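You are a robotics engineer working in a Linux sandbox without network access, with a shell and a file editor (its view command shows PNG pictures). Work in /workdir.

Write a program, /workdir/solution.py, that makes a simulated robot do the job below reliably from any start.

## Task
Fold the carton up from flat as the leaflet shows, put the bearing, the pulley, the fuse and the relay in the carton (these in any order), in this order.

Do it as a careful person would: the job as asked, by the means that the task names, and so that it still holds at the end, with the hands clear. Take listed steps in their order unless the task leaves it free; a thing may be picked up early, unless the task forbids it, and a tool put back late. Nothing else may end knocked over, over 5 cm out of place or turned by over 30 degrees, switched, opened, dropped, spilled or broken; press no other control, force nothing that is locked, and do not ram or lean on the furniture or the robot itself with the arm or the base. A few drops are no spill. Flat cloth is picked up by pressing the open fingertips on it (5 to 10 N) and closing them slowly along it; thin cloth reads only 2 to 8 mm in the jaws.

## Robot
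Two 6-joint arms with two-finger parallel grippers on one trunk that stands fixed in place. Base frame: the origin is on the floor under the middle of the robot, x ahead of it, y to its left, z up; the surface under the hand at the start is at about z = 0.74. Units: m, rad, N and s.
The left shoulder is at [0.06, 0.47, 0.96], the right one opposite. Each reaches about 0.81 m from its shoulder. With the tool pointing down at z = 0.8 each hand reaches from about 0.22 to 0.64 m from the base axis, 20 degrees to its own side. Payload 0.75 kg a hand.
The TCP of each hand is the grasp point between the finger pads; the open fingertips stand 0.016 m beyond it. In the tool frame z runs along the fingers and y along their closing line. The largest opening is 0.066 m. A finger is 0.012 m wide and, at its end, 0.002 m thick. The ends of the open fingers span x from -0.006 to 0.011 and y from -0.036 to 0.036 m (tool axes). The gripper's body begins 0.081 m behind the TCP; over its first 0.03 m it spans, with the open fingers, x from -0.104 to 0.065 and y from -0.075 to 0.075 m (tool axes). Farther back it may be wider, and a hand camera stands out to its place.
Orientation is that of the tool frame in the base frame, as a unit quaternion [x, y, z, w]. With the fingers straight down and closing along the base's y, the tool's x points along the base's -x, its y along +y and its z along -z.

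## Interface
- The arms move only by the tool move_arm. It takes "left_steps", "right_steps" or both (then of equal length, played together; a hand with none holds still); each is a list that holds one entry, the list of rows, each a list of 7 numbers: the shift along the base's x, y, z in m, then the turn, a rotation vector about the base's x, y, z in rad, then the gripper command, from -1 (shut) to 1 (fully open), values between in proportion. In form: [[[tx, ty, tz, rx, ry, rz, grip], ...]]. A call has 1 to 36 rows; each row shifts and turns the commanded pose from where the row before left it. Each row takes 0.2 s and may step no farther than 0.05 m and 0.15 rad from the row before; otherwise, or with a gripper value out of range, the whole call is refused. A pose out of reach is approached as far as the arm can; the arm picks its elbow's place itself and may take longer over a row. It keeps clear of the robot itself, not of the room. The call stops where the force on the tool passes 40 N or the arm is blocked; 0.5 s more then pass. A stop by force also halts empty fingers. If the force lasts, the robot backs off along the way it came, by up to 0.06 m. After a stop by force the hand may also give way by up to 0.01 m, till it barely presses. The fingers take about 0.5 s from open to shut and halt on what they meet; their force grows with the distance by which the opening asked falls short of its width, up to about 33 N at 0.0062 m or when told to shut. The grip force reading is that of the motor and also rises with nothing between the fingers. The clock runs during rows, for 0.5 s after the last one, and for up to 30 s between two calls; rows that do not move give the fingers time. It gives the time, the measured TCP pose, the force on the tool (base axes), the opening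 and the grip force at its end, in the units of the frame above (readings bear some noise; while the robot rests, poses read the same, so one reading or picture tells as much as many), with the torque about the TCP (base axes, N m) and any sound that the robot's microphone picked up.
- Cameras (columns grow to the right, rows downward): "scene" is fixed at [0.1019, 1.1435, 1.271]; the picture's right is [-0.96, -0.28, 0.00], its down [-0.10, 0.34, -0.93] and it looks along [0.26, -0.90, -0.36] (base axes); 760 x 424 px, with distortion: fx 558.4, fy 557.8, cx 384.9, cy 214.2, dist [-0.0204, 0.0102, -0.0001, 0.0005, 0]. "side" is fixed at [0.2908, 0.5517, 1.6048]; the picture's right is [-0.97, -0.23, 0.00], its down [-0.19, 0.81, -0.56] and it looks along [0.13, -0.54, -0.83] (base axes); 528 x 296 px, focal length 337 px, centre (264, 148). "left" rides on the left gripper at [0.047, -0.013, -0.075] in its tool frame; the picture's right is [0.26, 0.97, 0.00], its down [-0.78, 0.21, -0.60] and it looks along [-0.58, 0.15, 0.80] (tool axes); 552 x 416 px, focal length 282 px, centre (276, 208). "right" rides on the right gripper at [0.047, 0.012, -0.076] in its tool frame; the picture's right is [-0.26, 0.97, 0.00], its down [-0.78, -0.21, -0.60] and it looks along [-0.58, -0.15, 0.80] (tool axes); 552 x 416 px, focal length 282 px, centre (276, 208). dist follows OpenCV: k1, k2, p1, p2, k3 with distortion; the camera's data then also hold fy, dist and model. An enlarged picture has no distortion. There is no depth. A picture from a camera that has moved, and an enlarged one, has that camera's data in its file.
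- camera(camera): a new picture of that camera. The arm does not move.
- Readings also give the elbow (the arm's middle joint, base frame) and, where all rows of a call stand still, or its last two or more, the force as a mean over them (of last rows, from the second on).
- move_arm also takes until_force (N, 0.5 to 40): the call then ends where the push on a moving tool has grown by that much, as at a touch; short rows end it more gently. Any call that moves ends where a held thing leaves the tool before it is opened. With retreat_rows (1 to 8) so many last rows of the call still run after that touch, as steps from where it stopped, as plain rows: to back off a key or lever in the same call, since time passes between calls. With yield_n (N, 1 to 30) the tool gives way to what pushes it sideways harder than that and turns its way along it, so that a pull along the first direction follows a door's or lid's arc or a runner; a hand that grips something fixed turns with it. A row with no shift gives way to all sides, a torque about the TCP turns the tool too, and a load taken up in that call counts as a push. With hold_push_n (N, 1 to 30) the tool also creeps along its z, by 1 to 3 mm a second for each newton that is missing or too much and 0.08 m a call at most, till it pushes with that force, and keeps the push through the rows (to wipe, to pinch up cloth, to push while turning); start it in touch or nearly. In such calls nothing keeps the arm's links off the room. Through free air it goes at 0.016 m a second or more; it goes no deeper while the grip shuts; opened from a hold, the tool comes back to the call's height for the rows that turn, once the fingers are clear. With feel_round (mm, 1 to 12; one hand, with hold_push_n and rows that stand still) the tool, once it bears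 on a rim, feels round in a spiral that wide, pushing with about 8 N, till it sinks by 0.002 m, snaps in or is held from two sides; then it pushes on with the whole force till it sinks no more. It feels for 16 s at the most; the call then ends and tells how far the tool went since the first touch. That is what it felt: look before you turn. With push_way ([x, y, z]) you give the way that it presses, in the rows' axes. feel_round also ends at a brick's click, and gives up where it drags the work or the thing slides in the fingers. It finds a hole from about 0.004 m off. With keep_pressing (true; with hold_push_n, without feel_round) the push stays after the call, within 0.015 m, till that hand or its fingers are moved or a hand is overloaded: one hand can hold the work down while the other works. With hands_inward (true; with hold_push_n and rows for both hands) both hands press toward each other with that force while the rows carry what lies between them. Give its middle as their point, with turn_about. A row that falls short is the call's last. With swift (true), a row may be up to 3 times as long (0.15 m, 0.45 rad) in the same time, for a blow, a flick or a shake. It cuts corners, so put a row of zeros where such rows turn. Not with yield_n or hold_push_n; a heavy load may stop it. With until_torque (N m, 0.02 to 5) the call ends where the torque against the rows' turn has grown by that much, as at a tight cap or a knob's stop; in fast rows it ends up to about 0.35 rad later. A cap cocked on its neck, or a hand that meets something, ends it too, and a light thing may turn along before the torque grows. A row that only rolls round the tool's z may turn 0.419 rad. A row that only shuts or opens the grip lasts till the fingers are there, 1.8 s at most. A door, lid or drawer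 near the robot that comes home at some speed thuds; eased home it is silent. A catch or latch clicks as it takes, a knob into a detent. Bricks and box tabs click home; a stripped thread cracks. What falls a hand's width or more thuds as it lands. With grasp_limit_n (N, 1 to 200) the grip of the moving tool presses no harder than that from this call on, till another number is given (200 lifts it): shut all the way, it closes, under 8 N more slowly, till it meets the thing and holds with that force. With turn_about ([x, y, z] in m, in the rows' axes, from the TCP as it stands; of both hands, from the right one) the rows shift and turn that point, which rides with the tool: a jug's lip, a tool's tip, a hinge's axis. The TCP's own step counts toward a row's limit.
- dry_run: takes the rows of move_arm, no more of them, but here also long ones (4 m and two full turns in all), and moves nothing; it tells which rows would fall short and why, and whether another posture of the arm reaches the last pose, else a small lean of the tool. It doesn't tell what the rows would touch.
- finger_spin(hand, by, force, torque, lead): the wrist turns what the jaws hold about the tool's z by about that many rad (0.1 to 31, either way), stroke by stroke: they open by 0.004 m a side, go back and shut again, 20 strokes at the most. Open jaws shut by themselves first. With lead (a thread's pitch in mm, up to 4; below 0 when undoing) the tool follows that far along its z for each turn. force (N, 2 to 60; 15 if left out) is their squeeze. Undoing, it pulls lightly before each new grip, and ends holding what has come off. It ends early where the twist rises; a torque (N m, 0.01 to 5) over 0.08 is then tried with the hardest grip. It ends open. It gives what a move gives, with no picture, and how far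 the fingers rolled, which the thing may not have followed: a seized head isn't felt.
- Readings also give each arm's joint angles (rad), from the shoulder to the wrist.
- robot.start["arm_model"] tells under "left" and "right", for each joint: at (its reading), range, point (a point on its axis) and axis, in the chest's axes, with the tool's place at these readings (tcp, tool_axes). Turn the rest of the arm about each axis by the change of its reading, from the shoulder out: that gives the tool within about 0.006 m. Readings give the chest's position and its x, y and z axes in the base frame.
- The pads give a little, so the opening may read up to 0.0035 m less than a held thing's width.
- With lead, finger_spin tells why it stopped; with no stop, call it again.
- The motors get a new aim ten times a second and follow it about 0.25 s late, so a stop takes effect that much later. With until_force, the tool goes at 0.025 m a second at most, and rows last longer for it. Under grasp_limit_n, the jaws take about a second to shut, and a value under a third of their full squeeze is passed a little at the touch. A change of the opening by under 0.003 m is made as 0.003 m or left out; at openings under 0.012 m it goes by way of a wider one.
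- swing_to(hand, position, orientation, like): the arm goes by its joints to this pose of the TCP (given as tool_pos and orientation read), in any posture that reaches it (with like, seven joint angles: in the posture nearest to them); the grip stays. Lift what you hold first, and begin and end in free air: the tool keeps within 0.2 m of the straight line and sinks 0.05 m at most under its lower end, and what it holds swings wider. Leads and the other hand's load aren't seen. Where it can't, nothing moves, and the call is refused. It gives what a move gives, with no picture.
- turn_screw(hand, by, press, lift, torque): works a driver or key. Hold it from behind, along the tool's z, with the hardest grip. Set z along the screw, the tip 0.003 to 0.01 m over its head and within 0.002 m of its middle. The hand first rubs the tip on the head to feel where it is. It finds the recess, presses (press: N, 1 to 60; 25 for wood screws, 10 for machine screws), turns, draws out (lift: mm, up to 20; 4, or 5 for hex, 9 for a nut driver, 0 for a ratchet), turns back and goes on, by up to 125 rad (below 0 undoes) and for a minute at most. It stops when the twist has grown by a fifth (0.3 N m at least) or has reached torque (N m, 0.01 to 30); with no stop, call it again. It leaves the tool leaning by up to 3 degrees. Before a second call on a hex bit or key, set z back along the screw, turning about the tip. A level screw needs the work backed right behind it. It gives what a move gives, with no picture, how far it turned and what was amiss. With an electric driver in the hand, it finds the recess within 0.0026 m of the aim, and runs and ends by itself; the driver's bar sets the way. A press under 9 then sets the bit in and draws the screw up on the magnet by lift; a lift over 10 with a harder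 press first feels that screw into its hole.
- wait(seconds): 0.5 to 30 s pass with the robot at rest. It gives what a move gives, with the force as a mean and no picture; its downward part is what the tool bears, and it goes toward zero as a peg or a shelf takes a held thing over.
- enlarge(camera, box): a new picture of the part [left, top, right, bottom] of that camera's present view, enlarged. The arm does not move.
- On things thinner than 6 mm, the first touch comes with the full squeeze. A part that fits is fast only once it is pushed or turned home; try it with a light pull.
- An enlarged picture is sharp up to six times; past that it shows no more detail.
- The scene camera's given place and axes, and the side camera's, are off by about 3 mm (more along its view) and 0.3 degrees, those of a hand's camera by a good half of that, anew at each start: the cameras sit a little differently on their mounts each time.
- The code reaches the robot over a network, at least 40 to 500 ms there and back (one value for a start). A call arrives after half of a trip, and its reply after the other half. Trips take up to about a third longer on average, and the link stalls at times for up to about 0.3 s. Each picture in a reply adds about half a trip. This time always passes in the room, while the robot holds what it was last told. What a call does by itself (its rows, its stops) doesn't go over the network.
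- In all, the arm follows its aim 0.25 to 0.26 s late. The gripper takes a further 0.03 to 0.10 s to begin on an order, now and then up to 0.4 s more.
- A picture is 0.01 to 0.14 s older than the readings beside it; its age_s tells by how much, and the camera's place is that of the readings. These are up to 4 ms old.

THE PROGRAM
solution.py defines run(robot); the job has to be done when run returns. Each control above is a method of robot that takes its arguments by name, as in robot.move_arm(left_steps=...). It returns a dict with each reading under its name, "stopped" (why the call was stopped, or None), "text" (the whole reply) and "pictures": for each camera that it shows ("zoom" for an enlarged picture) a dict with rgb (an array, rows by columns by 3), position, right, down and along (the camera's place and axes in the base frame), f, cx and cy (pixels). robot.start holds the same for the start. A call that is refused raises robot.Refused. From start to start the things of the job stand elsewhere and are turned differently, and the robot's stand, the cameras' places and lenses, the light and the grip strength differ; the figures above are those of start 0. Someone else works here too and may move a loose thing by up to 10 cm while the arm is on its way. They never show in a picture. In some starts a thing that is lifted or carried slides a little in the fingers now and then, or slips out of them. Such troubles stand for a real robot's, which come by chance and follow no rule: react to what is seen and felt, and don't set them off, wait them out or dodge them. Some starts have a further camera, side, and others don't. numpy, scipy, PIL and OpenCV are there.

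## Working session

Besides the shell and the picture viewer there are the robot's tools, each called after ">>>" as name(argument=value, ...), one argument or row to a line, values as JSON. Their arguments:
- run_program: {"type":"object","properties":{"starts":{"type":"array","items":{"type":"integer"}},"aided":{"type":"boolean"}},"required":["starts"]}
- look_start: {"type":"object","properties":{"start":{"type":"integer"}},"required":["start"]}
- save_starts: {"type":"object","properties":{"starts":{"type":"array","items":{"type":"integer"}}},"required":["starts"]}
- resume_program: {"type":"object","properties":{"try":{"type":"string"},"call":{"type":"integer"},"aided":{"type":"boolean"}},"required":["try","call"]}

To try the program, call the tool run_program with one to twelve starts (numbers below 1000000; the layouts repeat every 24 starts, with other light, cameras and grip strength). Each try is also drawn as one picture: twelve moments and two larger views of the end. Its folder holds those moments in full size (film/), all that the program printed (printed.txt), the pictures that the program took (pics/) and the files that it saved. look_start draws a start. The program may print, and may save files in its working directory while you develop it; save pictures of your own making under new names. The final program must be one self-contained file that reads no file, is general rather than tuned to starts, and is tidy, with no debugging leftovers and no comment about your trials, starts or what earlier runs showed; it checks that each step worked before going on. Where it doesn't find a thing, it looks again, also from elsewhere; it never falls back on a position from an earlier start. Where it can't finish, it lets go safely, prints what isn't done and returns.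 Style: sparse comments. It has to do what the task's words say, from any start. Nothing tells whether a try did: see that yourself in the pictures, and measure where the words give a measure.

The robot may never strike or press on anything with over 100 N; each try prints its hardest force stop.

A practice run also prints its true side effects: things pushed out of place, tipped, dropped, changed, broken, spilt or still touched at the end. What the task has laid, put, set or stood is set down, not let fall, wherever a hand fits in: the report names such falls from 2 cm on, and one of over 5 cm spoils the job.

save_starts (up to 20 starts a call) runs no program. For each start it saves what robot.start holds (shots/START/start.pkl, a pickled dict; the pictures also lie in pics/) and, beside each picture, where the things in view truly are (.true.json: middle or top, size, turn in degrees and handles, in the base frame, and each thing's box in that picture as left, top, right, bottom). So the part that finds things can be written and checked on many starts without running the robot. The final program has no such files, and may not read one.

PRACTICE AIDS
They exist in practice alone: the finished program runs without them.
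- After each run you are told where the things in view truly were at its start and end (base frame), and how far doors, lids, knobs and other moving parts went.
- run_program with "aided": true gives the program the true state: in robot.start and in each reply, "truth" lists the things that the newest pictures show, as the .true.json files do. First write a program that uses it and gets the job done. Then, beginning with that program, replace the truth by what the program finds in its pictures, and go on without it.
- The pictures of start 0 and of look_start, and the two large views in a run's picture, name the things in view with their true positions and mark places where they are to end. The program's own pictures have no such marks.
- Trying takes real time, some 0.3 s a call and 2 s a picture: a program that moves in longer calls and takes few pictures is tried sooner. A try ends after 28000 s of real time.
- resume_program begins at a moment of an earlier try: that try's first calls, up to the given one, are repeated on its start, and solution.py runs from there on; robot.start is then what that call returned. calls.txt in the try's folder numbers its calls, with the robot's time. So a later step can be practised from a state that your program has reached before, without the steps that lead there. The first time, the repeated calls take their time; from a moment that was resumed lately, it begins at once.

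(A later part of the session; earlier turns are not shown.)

```bash
cd /workdir; cat src/a_base.py src/b_vision.py
```

```text
"""Folds a roll-end tray carton from its flat blank and puts four parts in it."""
import itertools
import re

import cv2
import numpy as np
from scipy.ndimage import map_coordinates
from scipy.optimize import least_squares
from scipy.spatial.transform import Rotation

X, Y, Z = np.eye(3)
NONE = np.zeros(3)
TABLE = 0.74
OPEN = 0.066
ALOFT = np.array([-np.inf, -np.inf, TABLE + 0.125])


class Setback(Exception):
    """A step did not go as planned."""


def sin(degrees):
    return np.sin(np.radians(degrees))


def cos(degrees):
    return np.cos(np.radians(degrees))


def tan(degrees):
    return np.tan(np.radians(degrees))


def norm(vector):
    return float(np.linalg.norm(vector))


def unit(vector):
    return np.asarray(vector, float) / max(norm(vector), 1e-9)


def turn(vector):
    return Rotation.from_rotvec(vector).as_matrix()


def turn_of(matrix):
    return Rotation.from_matrix(matrix).as_rotvec()


def tool_axes(along, closing):
    z = unit(along)
    y = unit(closing - (closing @ z) * z)
    return np.column_stack([np.cross(y, z), y, z])


def facing(heading, lean):
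    """Fingers down and closing across the heading; the hand, with its camera behind it, leans back by this much."""
    return tool_axes(-Z + tan(lean) * heading, np.cross(Z, heading))


def fingertip(axes, width, finger):
    """From the TCP to the end of the finger on the side of the vector `finger`, or to the middle."""
    side = 0 if finger is None else np.sign(axes[:, 1] @ finger)
    return axes @ [0.003, side * width / 2, 0.016]


def tip_at(point, axes, width, finger=None):
    return point - fingertip(axes, width, finger), axes, width


STAY = (None, None, None)


class Arm:
    """Kinematics of one arm, and commands that allow for its soft, sticky joints."""

    JOINTS = [0, 1, 3, 4, 5, 6]
    STICTION = np.array([1.7, 0, 6, 2.5, 3.8, 2.5]) / 1000
    LOADED_STICTION = np.array([0, 0.75, 0, 0, 0, 0])
    STIFFNESS = np.array([90, 250, 270, 60, 90, 10.0])
    SAG = np.array([0, 2.26, 2.05, 2.5, 3, 0]) / 1000
    MOST_LOAD = np.array([0.05, 0.012, 0.012, 0.02, 0.02, 0.02])

    def __init__(self, start, name):
        model = start["arm_model"][name]
        chest, origin = np.array(start["chest axes"]).T, np.array(start["chest position"])
        self.name, self.side = name, 1 if name == "right" else -1
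        self.home = np.array(model["at"])[self.JOINTS]
        self.limits = np.array(model["range"])[self.JOINTS]
        self.points = np.array(model["point"])[self.JOINTS] @ chest.T + origin
        self.axes = np.array([unit(chest @ model["axis"][j]) for j in self.JOINTS])
        self.tcp = chest @ model["tcp"] + origin
        self.tool = Rotation.from_matrix(chest @ np.array(model["tool_axes"]).T).as_matrix()
        self.offset, self.mount = np.zeros(6), np.zeros(6)
        self.bias, self.heading = np.zeros(6), np.zeros(6)
        self.relax()
        self.read(start)
        self.halt(OPEN)

    def halt(self, width):
        """At the start and after a stop, the arm is told to stay where it is."""
        self.aim, self.width, self.command = self.q.copy(), width, self.forward(self.q - self.sag(self.q))[:2]

    def read(self, reply):
        position = np.array(reply[self.name + "_tool_pos"])
        axes = Rotation.from_quat(reply[self.name + "_orientation"]).as_matrix()
        self.reading = position, axes
        self.opening = reply[self.name + "_opening"]
        self.force = np.array(reply[self.name + "_ft_force"])
        # The pose reads finer than the joint angles do.
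        q = np.array(reply[self.name + "_joint angles"])[self.JOINTS]
        p, r, jacobian, _ = self.forward(q)
        weight = np.repeat([1e4, 1e3], 3)
        a, miss = jacobian * weight[:, None], np.r_[position - p, turn_of(axes @ r.T)] * weight
        self.q = q + np.linalg.solve(a.T @ a + np.eye(6) / 0.002 ** 2, a.T @ miss)

    def forward(self, q):
        r, t, axes, points = np.eye(3), NONE, [], []
        for axis, point, step in zip(self.axes, self.points, turn(self.axes * (q - self.home)[:, None])):
            axes.append(r @ axis)
            points.append(r @ point + t)
            r, t = r @ step, t + r @ (point - step @ point)
        p, axes, points = r @ self.tcp + t, np.array(axes), np.array(points)
        return p, r @ self.tool, np.vstack([np.cross(axes, p - points).T, axes.T]), points

    def inverse(self, position, axes, q):
        weight = np.repeat([1, 0.2], 3)
        for _ in range(60):
            p, r, jacobian, _ = self.forward(q + self.offset)
            a, miss = jacobian * weight[:, None], np.r_[position - p, turn_of(axes @ r.T)] * weight
            if norm(miss) < 1e-4:
                break
            step = np.linalg.solve(a.T @ a + 1e-4 * np.eye(6), a.T @ miss)
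            q = np.clip(q + step / max(1, abs(step).max() / 0.3), *self.limits.T)
        if norm(miss) > 1e-3:
            raise Setback(f"the {self.name} hand does not reach {np.round(position, 2)}")
        return q

    def sag(self, q):
        p, r, jacobian, points = self.forward(q)
        torque = np.zeros(6)
        for mass, centre, n in (0.8, points[1:3].mean(0), 2), (0.9, points[3], 3), (0.9, p - 0.11 * r[:, 2], 6):
            torque[:n] += np.sum(jacobian[3:].T[:n] * np.cross(centre - points[:n], -9.81 * mass * Z), 1)
        return torque * self.SAG

    def pose(self):
        return self.forward(self.q + self.offset)[:2]

    def target(self):
        return self.forward(self.aim + self.offset)[:2]

    def tip(self, finger=None):
        position, axes = self.pose()
        return position + fingertip(axes, self.opening, finger)

    def away(self, point):
        return unit((point - self.points[1]) * [1, 1, 0])

    def span(self, point):
        return norm((point - self.points[1])[:2])

    def stretch(self, position, axes):
        """Distance from the shoulder to the wrist at this pose of the tool."""
        return norm(position - 0.2 * axes[:, 2] - self.points[1])

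    def relax(self):
        self.push, self.load, self.holding = NONE, np.zeros(6), False

    def learn(self, moved):
        """Makes up for the miss after a move in free air. A gross one means that the robot has changed its command."""
        if norm(self.pose()[0] - self.target()[0]) > 0.009:
            self.command = self.command_for(self.q)
        else:
            self.bias += 0.2 * moved * np.clip(self.aim - self.q, -0.008, 0.008)

    def strain(self):
        """Leans harder into a load that holds the hand back."""
        self.load = np.clip(self.load + 0.5 * (self.aim - self.q), -self.MOST_LOAD, self.MOST_LOAD)

    def plan(self, way, step, swing):
        """Joint angles and openings along straight lines through (position, axes, width); None keeps one."""
        (p, r), q, width, stations = self.target(), self.aim, self.width, []
        for position, axes, wanted in way:
            position, axes = p if position is None else position, r if axes is None else axes
            wanted, twist = width if wanted is None else wanted, turn_of(axes @ r.T)
            n = max(1, int(np.ceil(max(norm(position - p) / step, norm(twist) / swing) - 1e-6)))
            for t in np.arange(1, n + 1) / n:
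                q = self.inverse(p + t * (position - p), turn(t * twist) @ r, q)
                stations.append((q, width + t * (wanted - width)))
            p, r, width = position, axes, wanted
        return stations

    def effort(self, q):
        return self.forward(q)[2][:3].T @ self.push / self.STIFFNESS

    def command_for(self, q):
        """The pose to ask for so that the arm, heading as it is, comes to q and pushes with self.push there."""
        sag = self.sag(q)
        stiction = (self.STICTION + self.LOADED_STICTION * abs(sag)) * self.heading
        return self.forward(q + stiction + self.effort(q) + self.bias + self.load - sag)[:2]

    def commands(self, stations):
        last, poses = self.aim.copy(), []
        for q, _ in stations:
            moved = abs(q - last) > 0.0015
            self.heading[moved], last[moved] = np.sign(q - last)[moved], q[moved]
            poses.append(self.command_for(q))
        return poses


class View:
    """A picture with its camera, and its pixels sorted into card (1), table (-1) and the rest (0)."""

    def __init__(self, picture, arm=None):
        self.picture, self.arm = picture, arm
        self.position = np.array(picture["position"])
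        self.axes = np.column_stack([picture["right"], picture["down"], picture["along"]])
        if arm:
            position, axes = arm.reading
            self.q, self.on_tool = arm.q.copy(), (axes.T @ (self.position - position), axes.T @ self.axes)
            self.place(arm.offset, arm.mount)
        self.rgb = cv2.GaussianBlur(picture["rgb"].astype(np.float32), (0, 0), 0.8)
        red, blue, self.light = self.rgb[..., 0], self.rgb[..., 2], self.rgb.max(2)
        self.warmth = red - blue
        chroma = cv2.GaussianBlur(self.warmth / (red + blue + 10), (0, 0), 0.7)
        lit = self.light > 55
        cool = lit & (chroma < np.percentile(chroma[lit], 5) + 0.1)
        # Overexposure takes the colour out.
        self.chroma = chroma - min(np.median(chroma[cool]), -0.03) + np.interp(red, [240, 252], [0, 0.09])
        self.level = np.median(self.light[cool])
        card = (self.chroma > np.where(self.light > 0.62 * self.level, 0.28, 0.45)) & (self.light > 0.25 * self.level)
        self.open = 1 - self.fingers() if arm else np.ones(card.shape, np.uint8)
        self.kind = (card - ((self.chroma < 0.13) & (self.light > 0.3 * self.level)) * 1.0) * self.open
        self.telling = abs(self.kind)

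    def fingers(self):
        (position, axes), half = self.arm.pose(), self.arm.opening / 2
        corners = np.array([*itertools.product((-0.002, 0.01), (half - 0.001, half + 0.003), [0.017]),
                            *itertools.product((-0.028, 0.026), (half + 0.003, half + 0.033), [-0.056])])
        mask = np.zeros(self.light.shape, np.uint8)
        for side in SIDES:
            cv2.fillConvexPoly(mask, cv2.convexHull(np.int32(self.project(position + corners * (1, side, 1) @ axes.T))), 1)
        return cv2.dilate(mask, np.ones((7, 7)))

    def place(self, offset, mount):
        position, axes = self.arm.forward(self.q + offset)[:2]
        self.position = position + axes @ (self.on_tool[0] + mount[:3])
        self.axes = axes @ turn(mount[3:]) @ self.on_tool[1]

    def project(self, points):
        c, local = self.picture, (points - self.position) @ self.axes
        depth = np.maximum(local[..., 2], 0.01)
        x, y = local[..., 0] / depth, local[..., 1] / depth
        if "dist" in c:
            k1, k2, p1, p2, k3 = c["dist"]
            r = np.minimum(x * x + y * y, 1.5)
            gain = 1 + r * (k1 + r * (k2 + r * k3))
            x, y = x * gain + 2 * p1 * x * y + p2 * (r + 2 * x * x), y * gain + 2 * p2 * x * y + p1 * (r + 2 * y * y)
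        return np.stack([c["cx"] + c["f"] * x, c["cy"] + c.get("fy", c["f"]) * y], -1) - 0.5

    def ground(self, pixel, height):
        """The point at this height over the table that a hand's camera shows at the pixel."""
        c = self.picture
        ray = (pixel + 0.5 - [c["cx"], c["cy"]]) / c["f"] @ self.axes[:, :2].T + self.axes[:, 2]
        return self.position + ray * (TABLE + height - self.position[2]) / np.minimum(ray[..., 2:], -0.01)

    def within(self, edge):
        """The floor before the table's edge is coloured much like card, so an outline may be lost on it."""
        self.telling[self.ground(np.indices(self.kind.shape)[::-1].transpose(1, 2, 0), 0)[..., 0] < edge + 0.004] = 0
        return self

    @staticmethod
    def sample(image, pixels, order=0, outside=0.0):
        return map_coordinates(image, [pixels[..., 1], pixels[..., 0]], order=order, cval=outside)

    def card_ends(self, inside, outside):
        """Whether card at the first pixels gives way to table or to shade at the second."""
        shade = self.sample(self.light, outside) < 0.5 * self.sample(self.light, inside) * self.sample(self.open, outside)
        return (self.sample(self.kind, inside) > 0) & ((self.sample(self.kind, outside) < 0) | shade)

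    def kind_at(self, points):
        return self.sample(self.kind, self.project(points))

    def near(self):
        return np.linalg.norm(GRID - self.position, axis=-1) < 0.55

    def cover(self, polygons):
        mask = np.zeros(self.light.shape, np.uint8)
        for corners in polygons:
            cv2.fillPoly(mask, [np.clip(self.project(corners), -4000, 4000).round().astype(np.int32)], 1)
        return mask


# The blank's own axes: u along it to the robot's right, v across it away from the robot.
THICK = 0.003
WALL_AT, WALL = 0.077, 0.057
EAR_AT, EAR = 0.1147, 0.0718
END_AT, END, END_TOP, FLAP_EDGE = 0.118, 0.0573, 0.0073, 0.238
SIDES = (-1, 1)


def blank_panels():
    """name: (parent, a point of the crease, its axis, outline), lengths in mm."""
    def both(half):
        return half + [(u, -v) for u, v in half[::-1]]

    panels = {"base": (None, (0, 0), Z, both([(-118, 77), (118, 77)]))}
    for sv in SIDES:
        panels["wall", sv] = ("base", (0, 77 * sv), sv * X,
                              np.array([(-114.7, 77), (-114.7, 133.8), (114.7, 133.8), (114.7, 77)]) * (1, sv))
        for su in SIDES:
            ear = [(114.7, 78.5), (114.7, 131.8), (162, 129), (186.5, 116.5), (186.5, 83), (182, 78.5)]
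            panels["ear", su, sv] = (("wall", sv), (114.7 * su, 0), -su * Y, np.array(ear) * (su, sv))
    for su in SIDES:
        parent = "base"
        inner = [(182.6, 72.7), (238, 70.3), (238, 54), (241, 53), (241, 27), (238, 26)]
        for name, half in (("outer", [(118, 78.5), (175.3, 78.5)]), ("top", [(175.3, 73), (182.6, 72.7)]),
                           ("inner", inner)):
            panels[name, su] = (parent, (half[0][0] * su, 0), -su * Y, np.array(both(half)) * (su, 1))
            parent = name, su
    return panels


def between(crease, low, high):
    return [{crease: angle} for angle in range(low, high + 1, 5)]


def end_shapes(side):
    """Ways in which an end may stand, the last of them closed."""
    shapes = [(outer, bend - max(bend - 60, 0) / 2, max(bend - 60, 0) / 2) for outer in range(0, 67, 6) for bend in range(0, 151, 6)]
    return [dict(zip([("outer", side), ("top", side), ("inner", side)], shape)) for shape in shapes + [(90, 85, 95)]]


class Carton:
    """The carton's pose and crease angles (m and degrees), fitted to its outline in pictures."""

    PANELS = blank_panels()
    POSE = {"x": 1.0, "y": 1.0, "yaw": 300.0}

    def __init__(self):
        self.state = dict.fromkeys(["x", "y", "yaw", "z", "roll", "pitch"] + list(self.PANELS), 0.0)
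        self.corners = [np.c_[np.array(p[3]) / 1000, np.zeros(len(p[3]))] for p in self.PANELS.values()]
        marks = []
        for index, corners in enumerate(self.corners):
            following = np.roll(corners, -1, 0)
            sense = np.sign(np.cross(corners, following)[:, 2].sum())
            for a, b in zip(corners, following):
                n = int(norm(b - a) / 0.005) if norm(b - a) > 0.008 else 0
                marks += [(index, a + (k + 0.5) / n * (b - a), sense * np.cross(unit(b - a), Z)) for k in range(n)]
        self.panel, self.marks, self.outward = map(np.array, zip(*marks))

    def __getitem__(self, key):
        return self.state[key]

    @property
    def u(self):
        return np.array([sin(self["yaw"]), -cos(self["yaw"]), 0])

    @property
    def v(self):
        return np.cross(Z, self.u)

    def point(self, u, v, height):
        return np.array([self["x"], self["y"], TABLE + height]) + u * self.u + v * self.v

    def local(self, point):
        return (point - self.point(0, 0, 0)) @ np.column_stack([self.u, self.v, Z])

    def holds(self, point):
        return (abs(self.local(point)[..., :2]) < [0.1, 0.066]).all(-1)

    def frames(self, state):
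        frames = {None: (turn(np.radians([state["roll"], state["pitch"], 0])) @ turn(np.radians(state["yaw"] - 90) * Z),
                         np.array([state["x"], state["y"], TABLE + THICK / 2 + state["z"]]))}
        folds = turn([np.radians(state[name]) * panel[2] for name, panel in self.PANELS.items()])
        for fold, (name, (parent, crease, _, _)) in zip(folds, self.PANELS.items()):
            (r, t), crease = frames[parent], np.array([*crease, 0]) / 1000
            frames[name] = r @ fold, t + r @ (crease - fold @ crease)
        return tuple(map(np.array, zip(*list(frames.values())[1:])))

    def polygons(self, state):
        return [corners @ r.T + t for corners, r, t in zip(self.corners, *self.frames(state))]

    def placed(self, state, panel, points):
        r, t = self.frames(state)
        return np.einsum("nij,nj->ni", r[panel], points) + t[panel]

    def probes(self, state, margin, every=1):
        """Points just inside and just outside the panels' edges."""
        panel, marks, out = self.panel[::every], self.marks[::every], self.outward[::every] * margin
        return self.placed(state, np.r_[panel, panel], np.r_[marks - out, marks + out]).reshape(2, -1, 3)

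    @staticmethod
    def support(views, probes):
        total = 0
        for view in views:
            inside, outside = view.project(probes)
            total = total + (np.minimum(view.sample(view.kind, inside), 0) + view.card_ends(inside, outside)).sum(-1)
        return total

    def search_pose(self, views, state, reach, swing, step):
        shifts = np.array([(x, y, 0) for x, y in itertools.product(np.arange(-reach, reach + 1e-6, step), repeat=2)])
        best = -np.inf, state
        for yaw in state["yaw"] + np.linspace(-swing, swing, 2 * int(np.ceil(swing / step / 300)) + 1):
            probes = self.probes({**state, "yaw": yaw}, step, 2)
            score = self.support(views, probes[:, None] + shifts[:, None]) - np.linalg.norm(shifts, axis=1) * 20
            x, y, _ = shifts[score.argmax()]
            if score.max() > best[0]:
                best = score.max(), {**state, "x": state["x"] + x, "y": state["y"] + y, "yaw": yaw}
        return best[1]

    def search_creases(self, views, state, choices):
        """The state with the best of these settings of its creases."""
        trials = [{**state, **choice} for choice in choices]
        score = self.support(views, np.stack([self.probes(trial, 0.004) for trial in trials], 1))
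        return trials[np.argmax(score - [sum(abs(c[key] - state[key]) for key in c) / 25 for c in choices])]

    def find_edges(self, view, state, reach):
        """Matches for the outline's marks: panel, point on it, pixel, normal. Also the count in clear view."""
        r = self.frames(state)[0][self.panel]
        middle, out = self.placed(state, self.panel, self.marks), np.einsum("nij,nj->ni", r, self.outward)
        facing = np.sign(np.sum(r[..., 2] * (view.position - middle), 1))
        cut_seen = np.sum(out * (view.position - middle), 1) > 0
        rise = (facing * np.where(cut_seen, 0.3, 1) * THICK / 2)[:, None]
        points = middle + rise * r[..., 2]
        pixels = view.project(points)
        along = view.project(points + 1e-3 * np.cross(r[..., 2], out)) - pixels
        normal = along[:, ::-1] * (1, -1) / np.maximum(np.linalg.norm(along, axis=1, keepdims=True), 1e-6)
        normal *= np.sign(np.sum(normal * (view.project(points + 1e-3 * out) - pixels), 1))[:, None]
        outline = view.sample(view.cover(self.polygons(state)), pixels + 3 * normal, outside=1) == 0
        shifts = np.arange(-reach, reach + 0.1, 0.25)

        def line(shift):
            return pixels[:, None] + (shifts + shift)[:, None] * normal[:, None]

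        drop = (view.sample(view.warmth, line(-1), 1) - view.sample(view.warmth, line(1), 1)) * view.card_ends(line(-3), line(4.5))
        best = (drop * np.exp(-0.5 * (shifts / reach) ** 2)).argmax(1)
        good = outline & (drop.max(1) > 8) & (best > 0) & (best < len(shifts) - 1)
        clear = outline & (view.sample(view.telling, pixels - 3 * normal) * view.sample(view.telling, pixels + 4 * normal) > 0)
        matches = self.panel, self.marks + rise * Z, pixels + shifts[best, None] * normal, normal
        return [m[good] for m in matches], int((clear | good).sum())

    def misfit(self, view, state, matches):
        panel, points, pixels, normal = matches
        return np.sum((view.project(self.placed(state, panel, points)) - pixels) * normal, 1)

    def refine(self, views, state, freedom, reaches):
        """The best state, with each key of `freedom` held about that near to where it is; matches; their share."""
        start, scale = np.array([state[key] for key in freedom]), np.array(list(freedom.values()))
        size = np.array([0.001 if key in ("x", "y", "z") else 1.0 for key in freedom])

        def changed(step):
            return {**state, **dict(zip(freedom, start + step * size))}

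        def errors(step):
            now = changed(step)
            return np.concatenate([self.misfit(v, now, m) for v, (m, _) in zip(views, found)])

        step = np.zeros(len(start))
        for reach in reaches:
            found = [self.find_edges(view, changed(step), reach) for view in views]
            for _ in range(3):
                miss = errors(step)
                slope = np.array([errors(step + 0.05 * e) - miss for e in np.eye(len(step))]).T / 0.05
                weight, prior = 0.15 / (1 + (miss / max(0.7, reach / 5)) ** 2), (size / scale) ** 2
                step = step - np.linalg.solve((slope.T * weight) @ slope + np.diag(prior),
                                              (slope.T * weight) @ miss + prior * step)
        close = int((abs(errors(step)) < 1.5).sum())
        return changed(step), [m for m, _ in found], close / max(60, sum(n for _, n in found))

    def fit(self, views, doubts, held):
        """Takes the pose and the creases in doubt from the views, if they agree with an outline."""
        creases = {key: 20 for choices in doubts for key in choices[0]}
        slack = {**dict.fromkeys(list(self.PANELS)[1:], 3), **creases, "z": 0.001, "roll": 0.4, "pitch": 0.4}
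        for reach, swing in [(0, 0)] * held + [(0.02, 8), (0.13, 45)]:
            state, pose = self.state, self.POSE if reach else {"x": 0.0004, "y": 0.0004, "yaw": 0.2}
            for again in False, True:
                for choices in doubts:
                    state = self.search_creases(views, state, choices)
                if reach and not again:
                    state = self.refine(views, self.search_pose(views, state, reach, swing, 0.01), self.POSE, (16, 8, 5))[0]
            state, _, share = self.refine(views, state, {**pose, **slack}, (8, 5, 3, 3))
            if share > 0.7:
                self.state.update({key: state[key] for key in [*self.POSE, *creases]})
                return True
        return False


def disc(radius, *heights):
    return np.array([(radius * cos(a), radius * sin(a), h) for a in range(0, 360, 15) for h in heights]) / 1000


def block(length, width, *heights):
    return np.array(list(itertools.product((-length / 2, length / 2), (-width / 2, width / 2), heights))) / 1000


CELL = 0.004
GRID = np.stack(np.meshgrid(np.arange(0.12, 0.86, CELL), np.arange(-0.7, 0.7, CELL), [TABLE], indexing="ij"), -1)[:, :, 0]


def around(image, radius):
    """Means over discs of GRID."""
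    n = round(radius / CELL)
    kernel = np.hypot(*np.mgrid[-n:n + 1, -n:n + 1]) <= n
    return cv2.filter2D(image.astype(np.float32), -1, kernel / kernel.sum())


class Part:
    """A loose part: its body, what may stick out of that, and where it was last seen."""

    def __init__(self, name, colour, body, trim):
        self.name, self.colour, self.body, self.trim = name, colour, body, trim
        self.round = len(body) > 8
        self.place, self.yaw = None, 0.0

    def match(self, view, evidence, place, yaw, reach):
        """How well the silhouette fits near this place, and where."""
        body, trim = (view.project(place + shape @ turn(np.radians(yaw) * Z).T) for shape in (self.body, self.trim))
        middle = place + self.body.mean(0)
        scale = view.picture["f"] / norm(middle - view.position)
        half, reach, centre = int(0.065 * scale), int(reach * scale), view.project(middle)
        mask = np.zeros((2, 2 * half + 1, 2 * half + 1), np.uint8)
        for layer, pixels in zip(mask, (body, trim)):
            cv2.fillConvexPoly(layer, cv2.convexHull(np.int32(np.clip(pixels - centre + half, -999, 999) * 16)), 1, shift=4)
        depth, gap = (cv2.distanceTransform(m, cv2.DIST_L2, 3) for m in (mask[0], 1 - mask[0]))
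        inside = mask[0] * np.where(depth < 0.005 * scale, 1, 0.3)
        rim = (gap > 1.5) & (gap < 1.5 + 0.006 * scale) & (mask[1] == 0)
        template = (inside / inside.sum() - rim / max(rim.sum(), 1)).astype(np.float32) / 2
        size = 2 * (half + reach) + 1
        crop = cv2.warpAffine(evidence, np.c_[np.eye(2), half + reach - centre], (size, size))
        _, score, _, best = cv2.minMaxLoc(cv2.matchTemplate(crop, template, cv2.TM_CCORR))
        return score, view.ground(centre + best - reach, middle[2] - TABLE) - self.body.mean(0), yaw

    def fit(self, view, evidence, place):
        best = 0, place, 0
        for turns, reach in (range(0, 180, 15), 0.016), (range(-9, 10, 3), 0.006):
            best = max((self.match(view, evidence, best[1], best[2] + t, reach) for t in ([0] if self.round else turns)),
                       key=lambda fit: fit[0])
        band, rim = (np.median(view.sample(view.light, view.project(best[1] + disc(r, 20.5)), 1)) for r in (17.5, 22))
        mistaken = self.round and (band < 0.7 * rim) != (self.name == "bearing")
        return best[0] - 0.3 * mistaken, *best[1:]


def parts():
    return [Part("bearing", "pale", disc(23.5, 20.5), disc(24.5, 0, 20)),
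            Part("pulley", "pale", np.r_[disc(25, 20), disc(14, 31)], disc(26, 0, 20)),
            Part("relay", "blue", block(43, 34, 0, 32), block(76, 34, 0, 32)),
            Part("fuse", "pale", block(50, 40, 0, 29), block(82, 17, 10, 19))]


def colours(view):
    """How far each pixel of a hand's camera speaks for a blue part and for a pale one. The fingers say nothing."""
    dark = (view.light < 0.62 * view.level) & (view.chroma > 0.08)
    blue = np.where(dark, 0.2, np.interp(view.chroma, [-0.14, -0.07, 0.08, 0.12, 0.3, 0.38], [1, -1, -1, 0.2, 0.2, -0.7]))
    pale = np.interp(view.chroma, [0.06, 0.12, 0.3, 0.38], [-1, 1, 1, -1])
    patches = cv2.connectedComponents(cv2.morphologyEx(np.uint8(dark), cv2.MORPH_OPEN, np.ones((5, 5))))[1]
    clear = ~(np.isin(patches, patches[-1]) & (patches > 0))
    return {"blue": np.float32(cv2.morphologyEx(blue, cv2.MORPH_CLOSE, np.ones((7, 7))) * clear), "pale": np.float32(pale * clear)}


def spot_parts(view, parts):
    """{part: (score, place, yaw)} for those that this view of a hand's camera shows on the table."""
    found = {}
    for colour, evidence in colours(view).items():
        above = view.sample(evidence, view.project(GRID + 0.018 * Z)) > 0.3
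        promise = (around(above, 0.02) - 1.4 * around(above, 0.056)) * view.near()
        for _ in range(10):
            cell = np.unravel_index(promise.argmax(), promise.shape)
            if promise[cell] < 0.15:
                break
            promise[np.linalg.norm(GRID - GRID[cell], axis=-1) < 0.04] = 0
            fits = {p: p.fit(view, evidence, GRID[cell]) for p in parts if p.colour == colour}
            part = max(fits, key=lambda p: fits[p][0])
            if fits[part][0] > found.get(part, [0.66 if colour == "pale" else 0.52])[0]:
                found[part] = fits[part]
    return found
```

```bash
cd /workdir; cat src/c_robot.py src/d_bench.py src/g_run.py
```

```text
def sidewise(arm, u, lean, tilt=0):
    """Fingers down and closing across the carton; the hand leans out to its own end, and by tilt away from the robot."""
    v = np.cross(Z, u)
    return tool_axes(-Z - arm.side * tan(lean) * u - tan(tilt) / cos(lean) * v, -arm.side * v)


def endwise(arm, u, lean, tilt=0):
    """As sidewise, but closing along the carton."""
    return tool_axes(-Z - arm.side * tan(lean) * u - tan(tilt) * np.cross(Z, u), -u)


def aimed_at(point, axes, distance, width=OPEN):
    """The pose from which the hand's camera sees the point clear of the fingers."""
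    return point - axes @ (distance * unit([-0.27, 0, 0.96]) + [0.047, 0, -0.075]), axes, width


class Rig:
    """Both arms and their cameras."""

    def __init__(self, robot):
        self.robot = robot
        self.left, self.right = self.arms = Arm(robot.start, "left"), Arm(robot.start, "right")
        self.clicks, self.views = 0, {}

    def other(self, arm):
        return self.left if arm is self.right else self.right

    def take(self, reply):
        for arm in self.arms:
            arm.read(reply)
        self.views.clear()
        self.clicks += sum(line.count("click") for line in reply["text"].split("\n") if line.startswith("heard"))
        return reply

    def view(self, arm):
        return View(self.robot.camera(camera=arm.name)["pictures"][arm.name], arm)

    def move(self, ways, step=0.035, swing=0.12, free=False, carrying=False):
        """Moves each arm of `ways` along its way. In free air the arms learn how far they miss."""
        before = {arm: arm.q.copy() for arm in ways}
        plans = {arm: arm.plan(ways.get(arm, [STAY]), step, swing) for arm in self.arms if arm in ways or arm.holding}
        length = max(map(len, plans.values()))
        plans = {arm: plan + plan[-1:] * (length - len(plan)) for arm, plan in plans.items()}
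        poses = {arm: arm.commands(plan) for arm, plan in plans.items()}
        done = 0
        while done < length:
            done = self.send(plans, poses, done, carrying)
        for arm in ways if free else ():
            arm.learn(abs(arm.q - before[arm]) > 0.01)

    def travel(self, goals, carrying=False):
        """Takes each hand up, over and down to its goal, a list of poses."""
        ways = {}
        for arm, way in goals.items():
            arm.relax()
            (here, axes), (there, turned, width) = arm.target(), way[0]
            ways[arm] = [(np.maximum(here, ALOFT), axes, None), (np.maximum(there, ALOFT), turned, width), *way, STAY]
        self.move(ways, free=True, carrying=carrying)

    def send(self, plans, poses, first, carrying):
        """Plays as many stations from `first` on as one call takes; gives the next one to play."""
        rows, stations = {arm: [] for arm in plans}, []
        for index in range(first, len(next(iter(plans.values())))):
            steps = {arm: np.r_[poses[arm][index][0] - arm.command[0], turn_of(poses[arm][index][1] @ arm.command[1].T)]
                     for arm in plans}
            n = int(np.ceil(max(max(norm(s[:3]) / 0.049, norm(s[3:]) / 0.148, 0.1) for s in steps.values())))
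            if len(stations) + n > 36:
                break
            stations += [index] * n
            for arm, step in steps.items():
                arm.command, (arm.aim, arm.width) = poses[arm][index], plans[arm][index]
                rows[arm] += [[*map(float, step / n), float(np.clip(2 * arm.width / OPEN - 1, -1, 1))]] * n
        try:
            reply = self.take(self.robot.move_arm(**{arm.name + "_steps": [rows[arm]] for arm in rows}))
        except self.robot.Refused as refusal:
            raise Setback(f"a move was refused: {refusal}")
        reason = reply["stopped"]
        if not reason:
            return stations[-1] + 1
        row = re.search(r"row (\d+)", reason)
        reached = stations[min(int(row.group(1)), len(stations)) - 1] if row else first
        for arm in self.arms:
            if arm in plans or arm.name in reason:
                arm.halt(plans[arm][reached][1] if arm in plans else arm.width)
        # Card that brushes both fingers passes for a held thing.
        if "left the tool" in reason and not carrying:
            return reached
        raise Setback(reason.split(";")[0])

    def touch_down(self, poses, force):
        """Lowers the hands to these poses and pushes down until the force reads this much; that stays on as their load."""
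        ways = {arm: [pose] for arm, pose in poses.items()}
        while ways:
            for arm in ways:
                arm.push = arm.push - np.clip(force - arm.force[2], 2.5, 5) * Z
            self.move(ways, step=0.005)
            ways = {arm: [STAY] for arm in ways if arm.force[2] < force - 2 and norm(arm.push) < 45}
        for arm in poses:
            if arm.force[2] < 0.6 * force:
                raise Setback("a fingertip found nothing to stand on")
            position, axes = arm.target()
            standing = arm.inverse(np.r_[position[:2], arm.pose()[0][2]], axes, arm.aim)
            arm.aim, arm.load, arm.push = standing, arm.aim + arm.effort(arm.aim) - standing, NONE


class Sighting:
    """Where one hand's camera saw the flat blank, in the camera's own axes, and how surely."""

    def __init__(self, carton, view, state, matches):
        (axes, *_), (origin, *_) = carton.frames(state)
        panel, points, pixels, normal = matches
        self.view, self.mark = view, points.mean(0)
        middle = origin + axes @ self.mark
        self.seen = view.axes.T @ (middle - view.position), view.axes.T @ axes
        spokes = carton.placed(state, panel, points) - middle
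        shown = [view.project(middle + view.axes @ d[:3] + spokes @ turn(view.axes @ d[3:]).T) for d in 1e-5 * np.eye(7, 6, -1)]
        slope = np.sum((np.array(shown[1:]) - shown[0]) * normal, 2) / 1.5e-5
        self.weight = np.linalg.inv(np.linalg.cholesky(np.linalg.inv(slope @ slope.T) + np.diag([7e-4] * 3 + [2e-3] * 3) ** 2))

    def misfit(self, axes, origin):
        view = self.view
        return self.weight @ np.r_[self.seen[0] - view.axes.T @ (origin + axes @ self.mark - view.position),
                                   turn_of(self.seen[1] @ axes.T @ view.axes)]


def calibrate(arms, carton, sightings):
    """Finds the joints' zero errors, the cameras' seats and the blank's pose that agree with all sightings."""
    spread = np.tile([0.025, 0.015, 0.015, 0.04, 0.03, 0.03] + [0.0012] * 3 + [0.003] * 3, len(arms))

    def errors(guess):
        state = {**carton.state, **dict(zip(carton.POSE, guess[:3] * [0.01, 0.01, 1] + pose))}
        (axes, *_), (origin, *_) = carton.frames(state)
        for arm, values in zip(arms, (guess[3:] * spread).reshape(-1, 12)):
            arm.offset, arm.mount = values[:6], values[6:]
        for s in sightings:
            s.view.place(s.view.arm.offset, s.view.arm.mount)
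        return state, np.array([s.misfit(axes, origin) for s in sightings]).reshape(-1, 6)

    pose = np.array([carton[key] for key in carton.POSE])
    fit = least_squares(lambda guess: np.r_[errors(guess)[1].ravel(), guess[3:], guess[:3] / 2],
                        np.zeros(3 + len(spread)), loss="soft_l1", f_scale=2, ftol=1e-4)
    carton.state, misses = errors(fit.x)
    return np.linalg.norm(misses, axis=1)


class Bench:
    """The robot and what it knows of the things on its table."""

    def __init__(self, robot):
        self.robot, self.rig, self.carton, self.table_edge = robot, Rig(robot), Carton(), None

    def look_pose(self, arm, lean=25):
        end = self.carton.point(arm.side * 0.17, 0, 0)
        end[:2] = np.clip(end[0], 0.37, 0.47), -arm.side * np.clip(-arm.side * end[1], 0.14, 0.26)
        return aimed_at(end, sidewise(arm, -Y, lean), 0.25)

    def clear_for(self, arm):
        """Takes the other hand out of the middle of the table."""
        other = self.rig.other(arm)
        if -other.side * other.target()[0][1] < 0.16:
            self.rig.travel({other: [self.look_pose(other)]})

    def withdraw(self):
        """Opens the hands a little and takes them clear, by turns in case they are in each other's way."""
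        waiting = sorted(self.rig.arms, key=lambda arm: arm.holding)
        for arm in waiting * 4:
            if arm not in waiting:
                continue
            try:
                arm.relax()
                position, axes = arm.pose()
                if position[2] < ALOFT[2] - 0.01:
                    back = position - 0.03 * axes[:, 2]
                    self.rig.move({arm: [(position, axes, min(arm.opening + 0.012, OPEN)), STAY, STAY, (back, None, None)]})
                self.rig.travel({arm: [self.look_pose(arm)]})
                waiting.remove(arm)
            except Setback:
                continue

    def insist(self, what, step, *arguments, tries=5):
        """Tries the step till it works; tells whether it did."""
        for _ in range(tries):
            try:
                step(*arguments)
                return True
            except Setback as setback:
                print(f"Trying to {what}: {setback}.")
                self.withdraw()
        return False

    def find_blank(self):
        """Finds the flat blank, and from it how the arms' readings are off."""
        rig, carton, sightings = self.rig, self.carton, []
        scene = View(self.robot.camera(camera="scene")["pictures"]["scene"])
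        state = carton.search_pose([scene], {**carton.state, "x": 0.45, "y": 0, "yaw": 0}, 0.2, 90, 0.02)
        carton.state = carton.refine([scene], carton.search_pose([scene], state, 0.024, 8, 0.008), carton.POSE, (5, 3, 2))[0]
        for hold, lean, back, distance in ((sidewise, 25, 0, 0.25), (endwise, 40, 0, 0.24), (endwise, 12, 0.06, 0.21),
                                           (sidewise, 10, 0, 0.19), (sidewise, 35, 0.06, 0.3)):
            ends = {arm: np.minimum(carton.point(arm.side * 0.17, 0, 0), [0.47, 1, 1]) - back * X for arm in rig.arms}
            for arm, end in ends.items():
                end[1] = -arm.side * max(-arm.side * end[1], 0.14)
            rig.travel({arm: [aimed_at(end, hold(arm, -Y, lean), distance)] for arm, end in ends.items()})
            for view in map(rig.view, rig.arms):
                state = carton.search_pose([view], carton.state, 0.07, 12, 0.01)
                state, (matches,), share = carton.refine([view], state, {**carton.POSE, "z": 0.02, "roll": 5, "pitch": 5},
                                                         (24, 16, 10, 6, 4, 3))
                if share > 0.8 and len(matches[0]) > 60:
                    sightings.append(Sighting(carton, view, state, matches))
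            misses = calibrate(rig.arms, carton, sightings)
        sightings = [s for s, miss in zip(sightings, misses) if miss < 5]
        if len(sightings) < len(misses):
            calibrate(rig.arms, carton, sightings)
        if min(sum(s.view.arm is arm for s in sightings) for arm in rig.arms) < 3:
            raise Setback("the blank was not seen alike from all sides")

    def look(self, arms, *doubts):
        """Brings the carton's pose up to date, and the creases in doubt; each doubt lists the settings to try."""
        rig, views = self.rig, []
        for lean in 25, 8:
            if views or not set(arms) <= set(rig.views):
                rig.travel({arm: [self.look_pose(arm, lean)] for arm in arms})
                rig.views = {arm: rig.view(arm) for arm in arms}
            views += [rig.views[arm].within(self.table_edge) for arm in arms]
            if self.carton.fit(views, doubts, held=any(arm.holding for arm in rig.arms)):
                return
        raise Setback("the carton is not where it was looked for")


def do_job(bench, packer):
    """Gives the steps that are left undone."""
    folding = Folder(bench).steps()
    packing = [(f"put the {part.name} in the carton", packer.pack, part) for part in packer.parts]
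    if not (bench.insist("find the blank", bench.find_blank) and bench.insist("look over the table", packer.explore)):
        return folding + packing
    for part in packer.parts:
        bench.insist(f"move the {part.name} aside", packer.move_aside, part, tries=3)
    for index, step in enumerate(folding):
        if not bench.insist(*step):
            return folding[index:] + packing
    for step in packing:
        bench.insist(*step)
    # Packing a part again only looks, if it still lies in the carton.
    return [step for step in packing if not bench.insist(*step, tries=2)]


def run(robot):
    bench = Bench(robot)
    undone = do_job(bench, Packer(bench))
    bench.withdraw()
    print("Not done: " + "; ".join(step[0] for step in undone) if undone else "The carton is folded and holds all four parts.")
```

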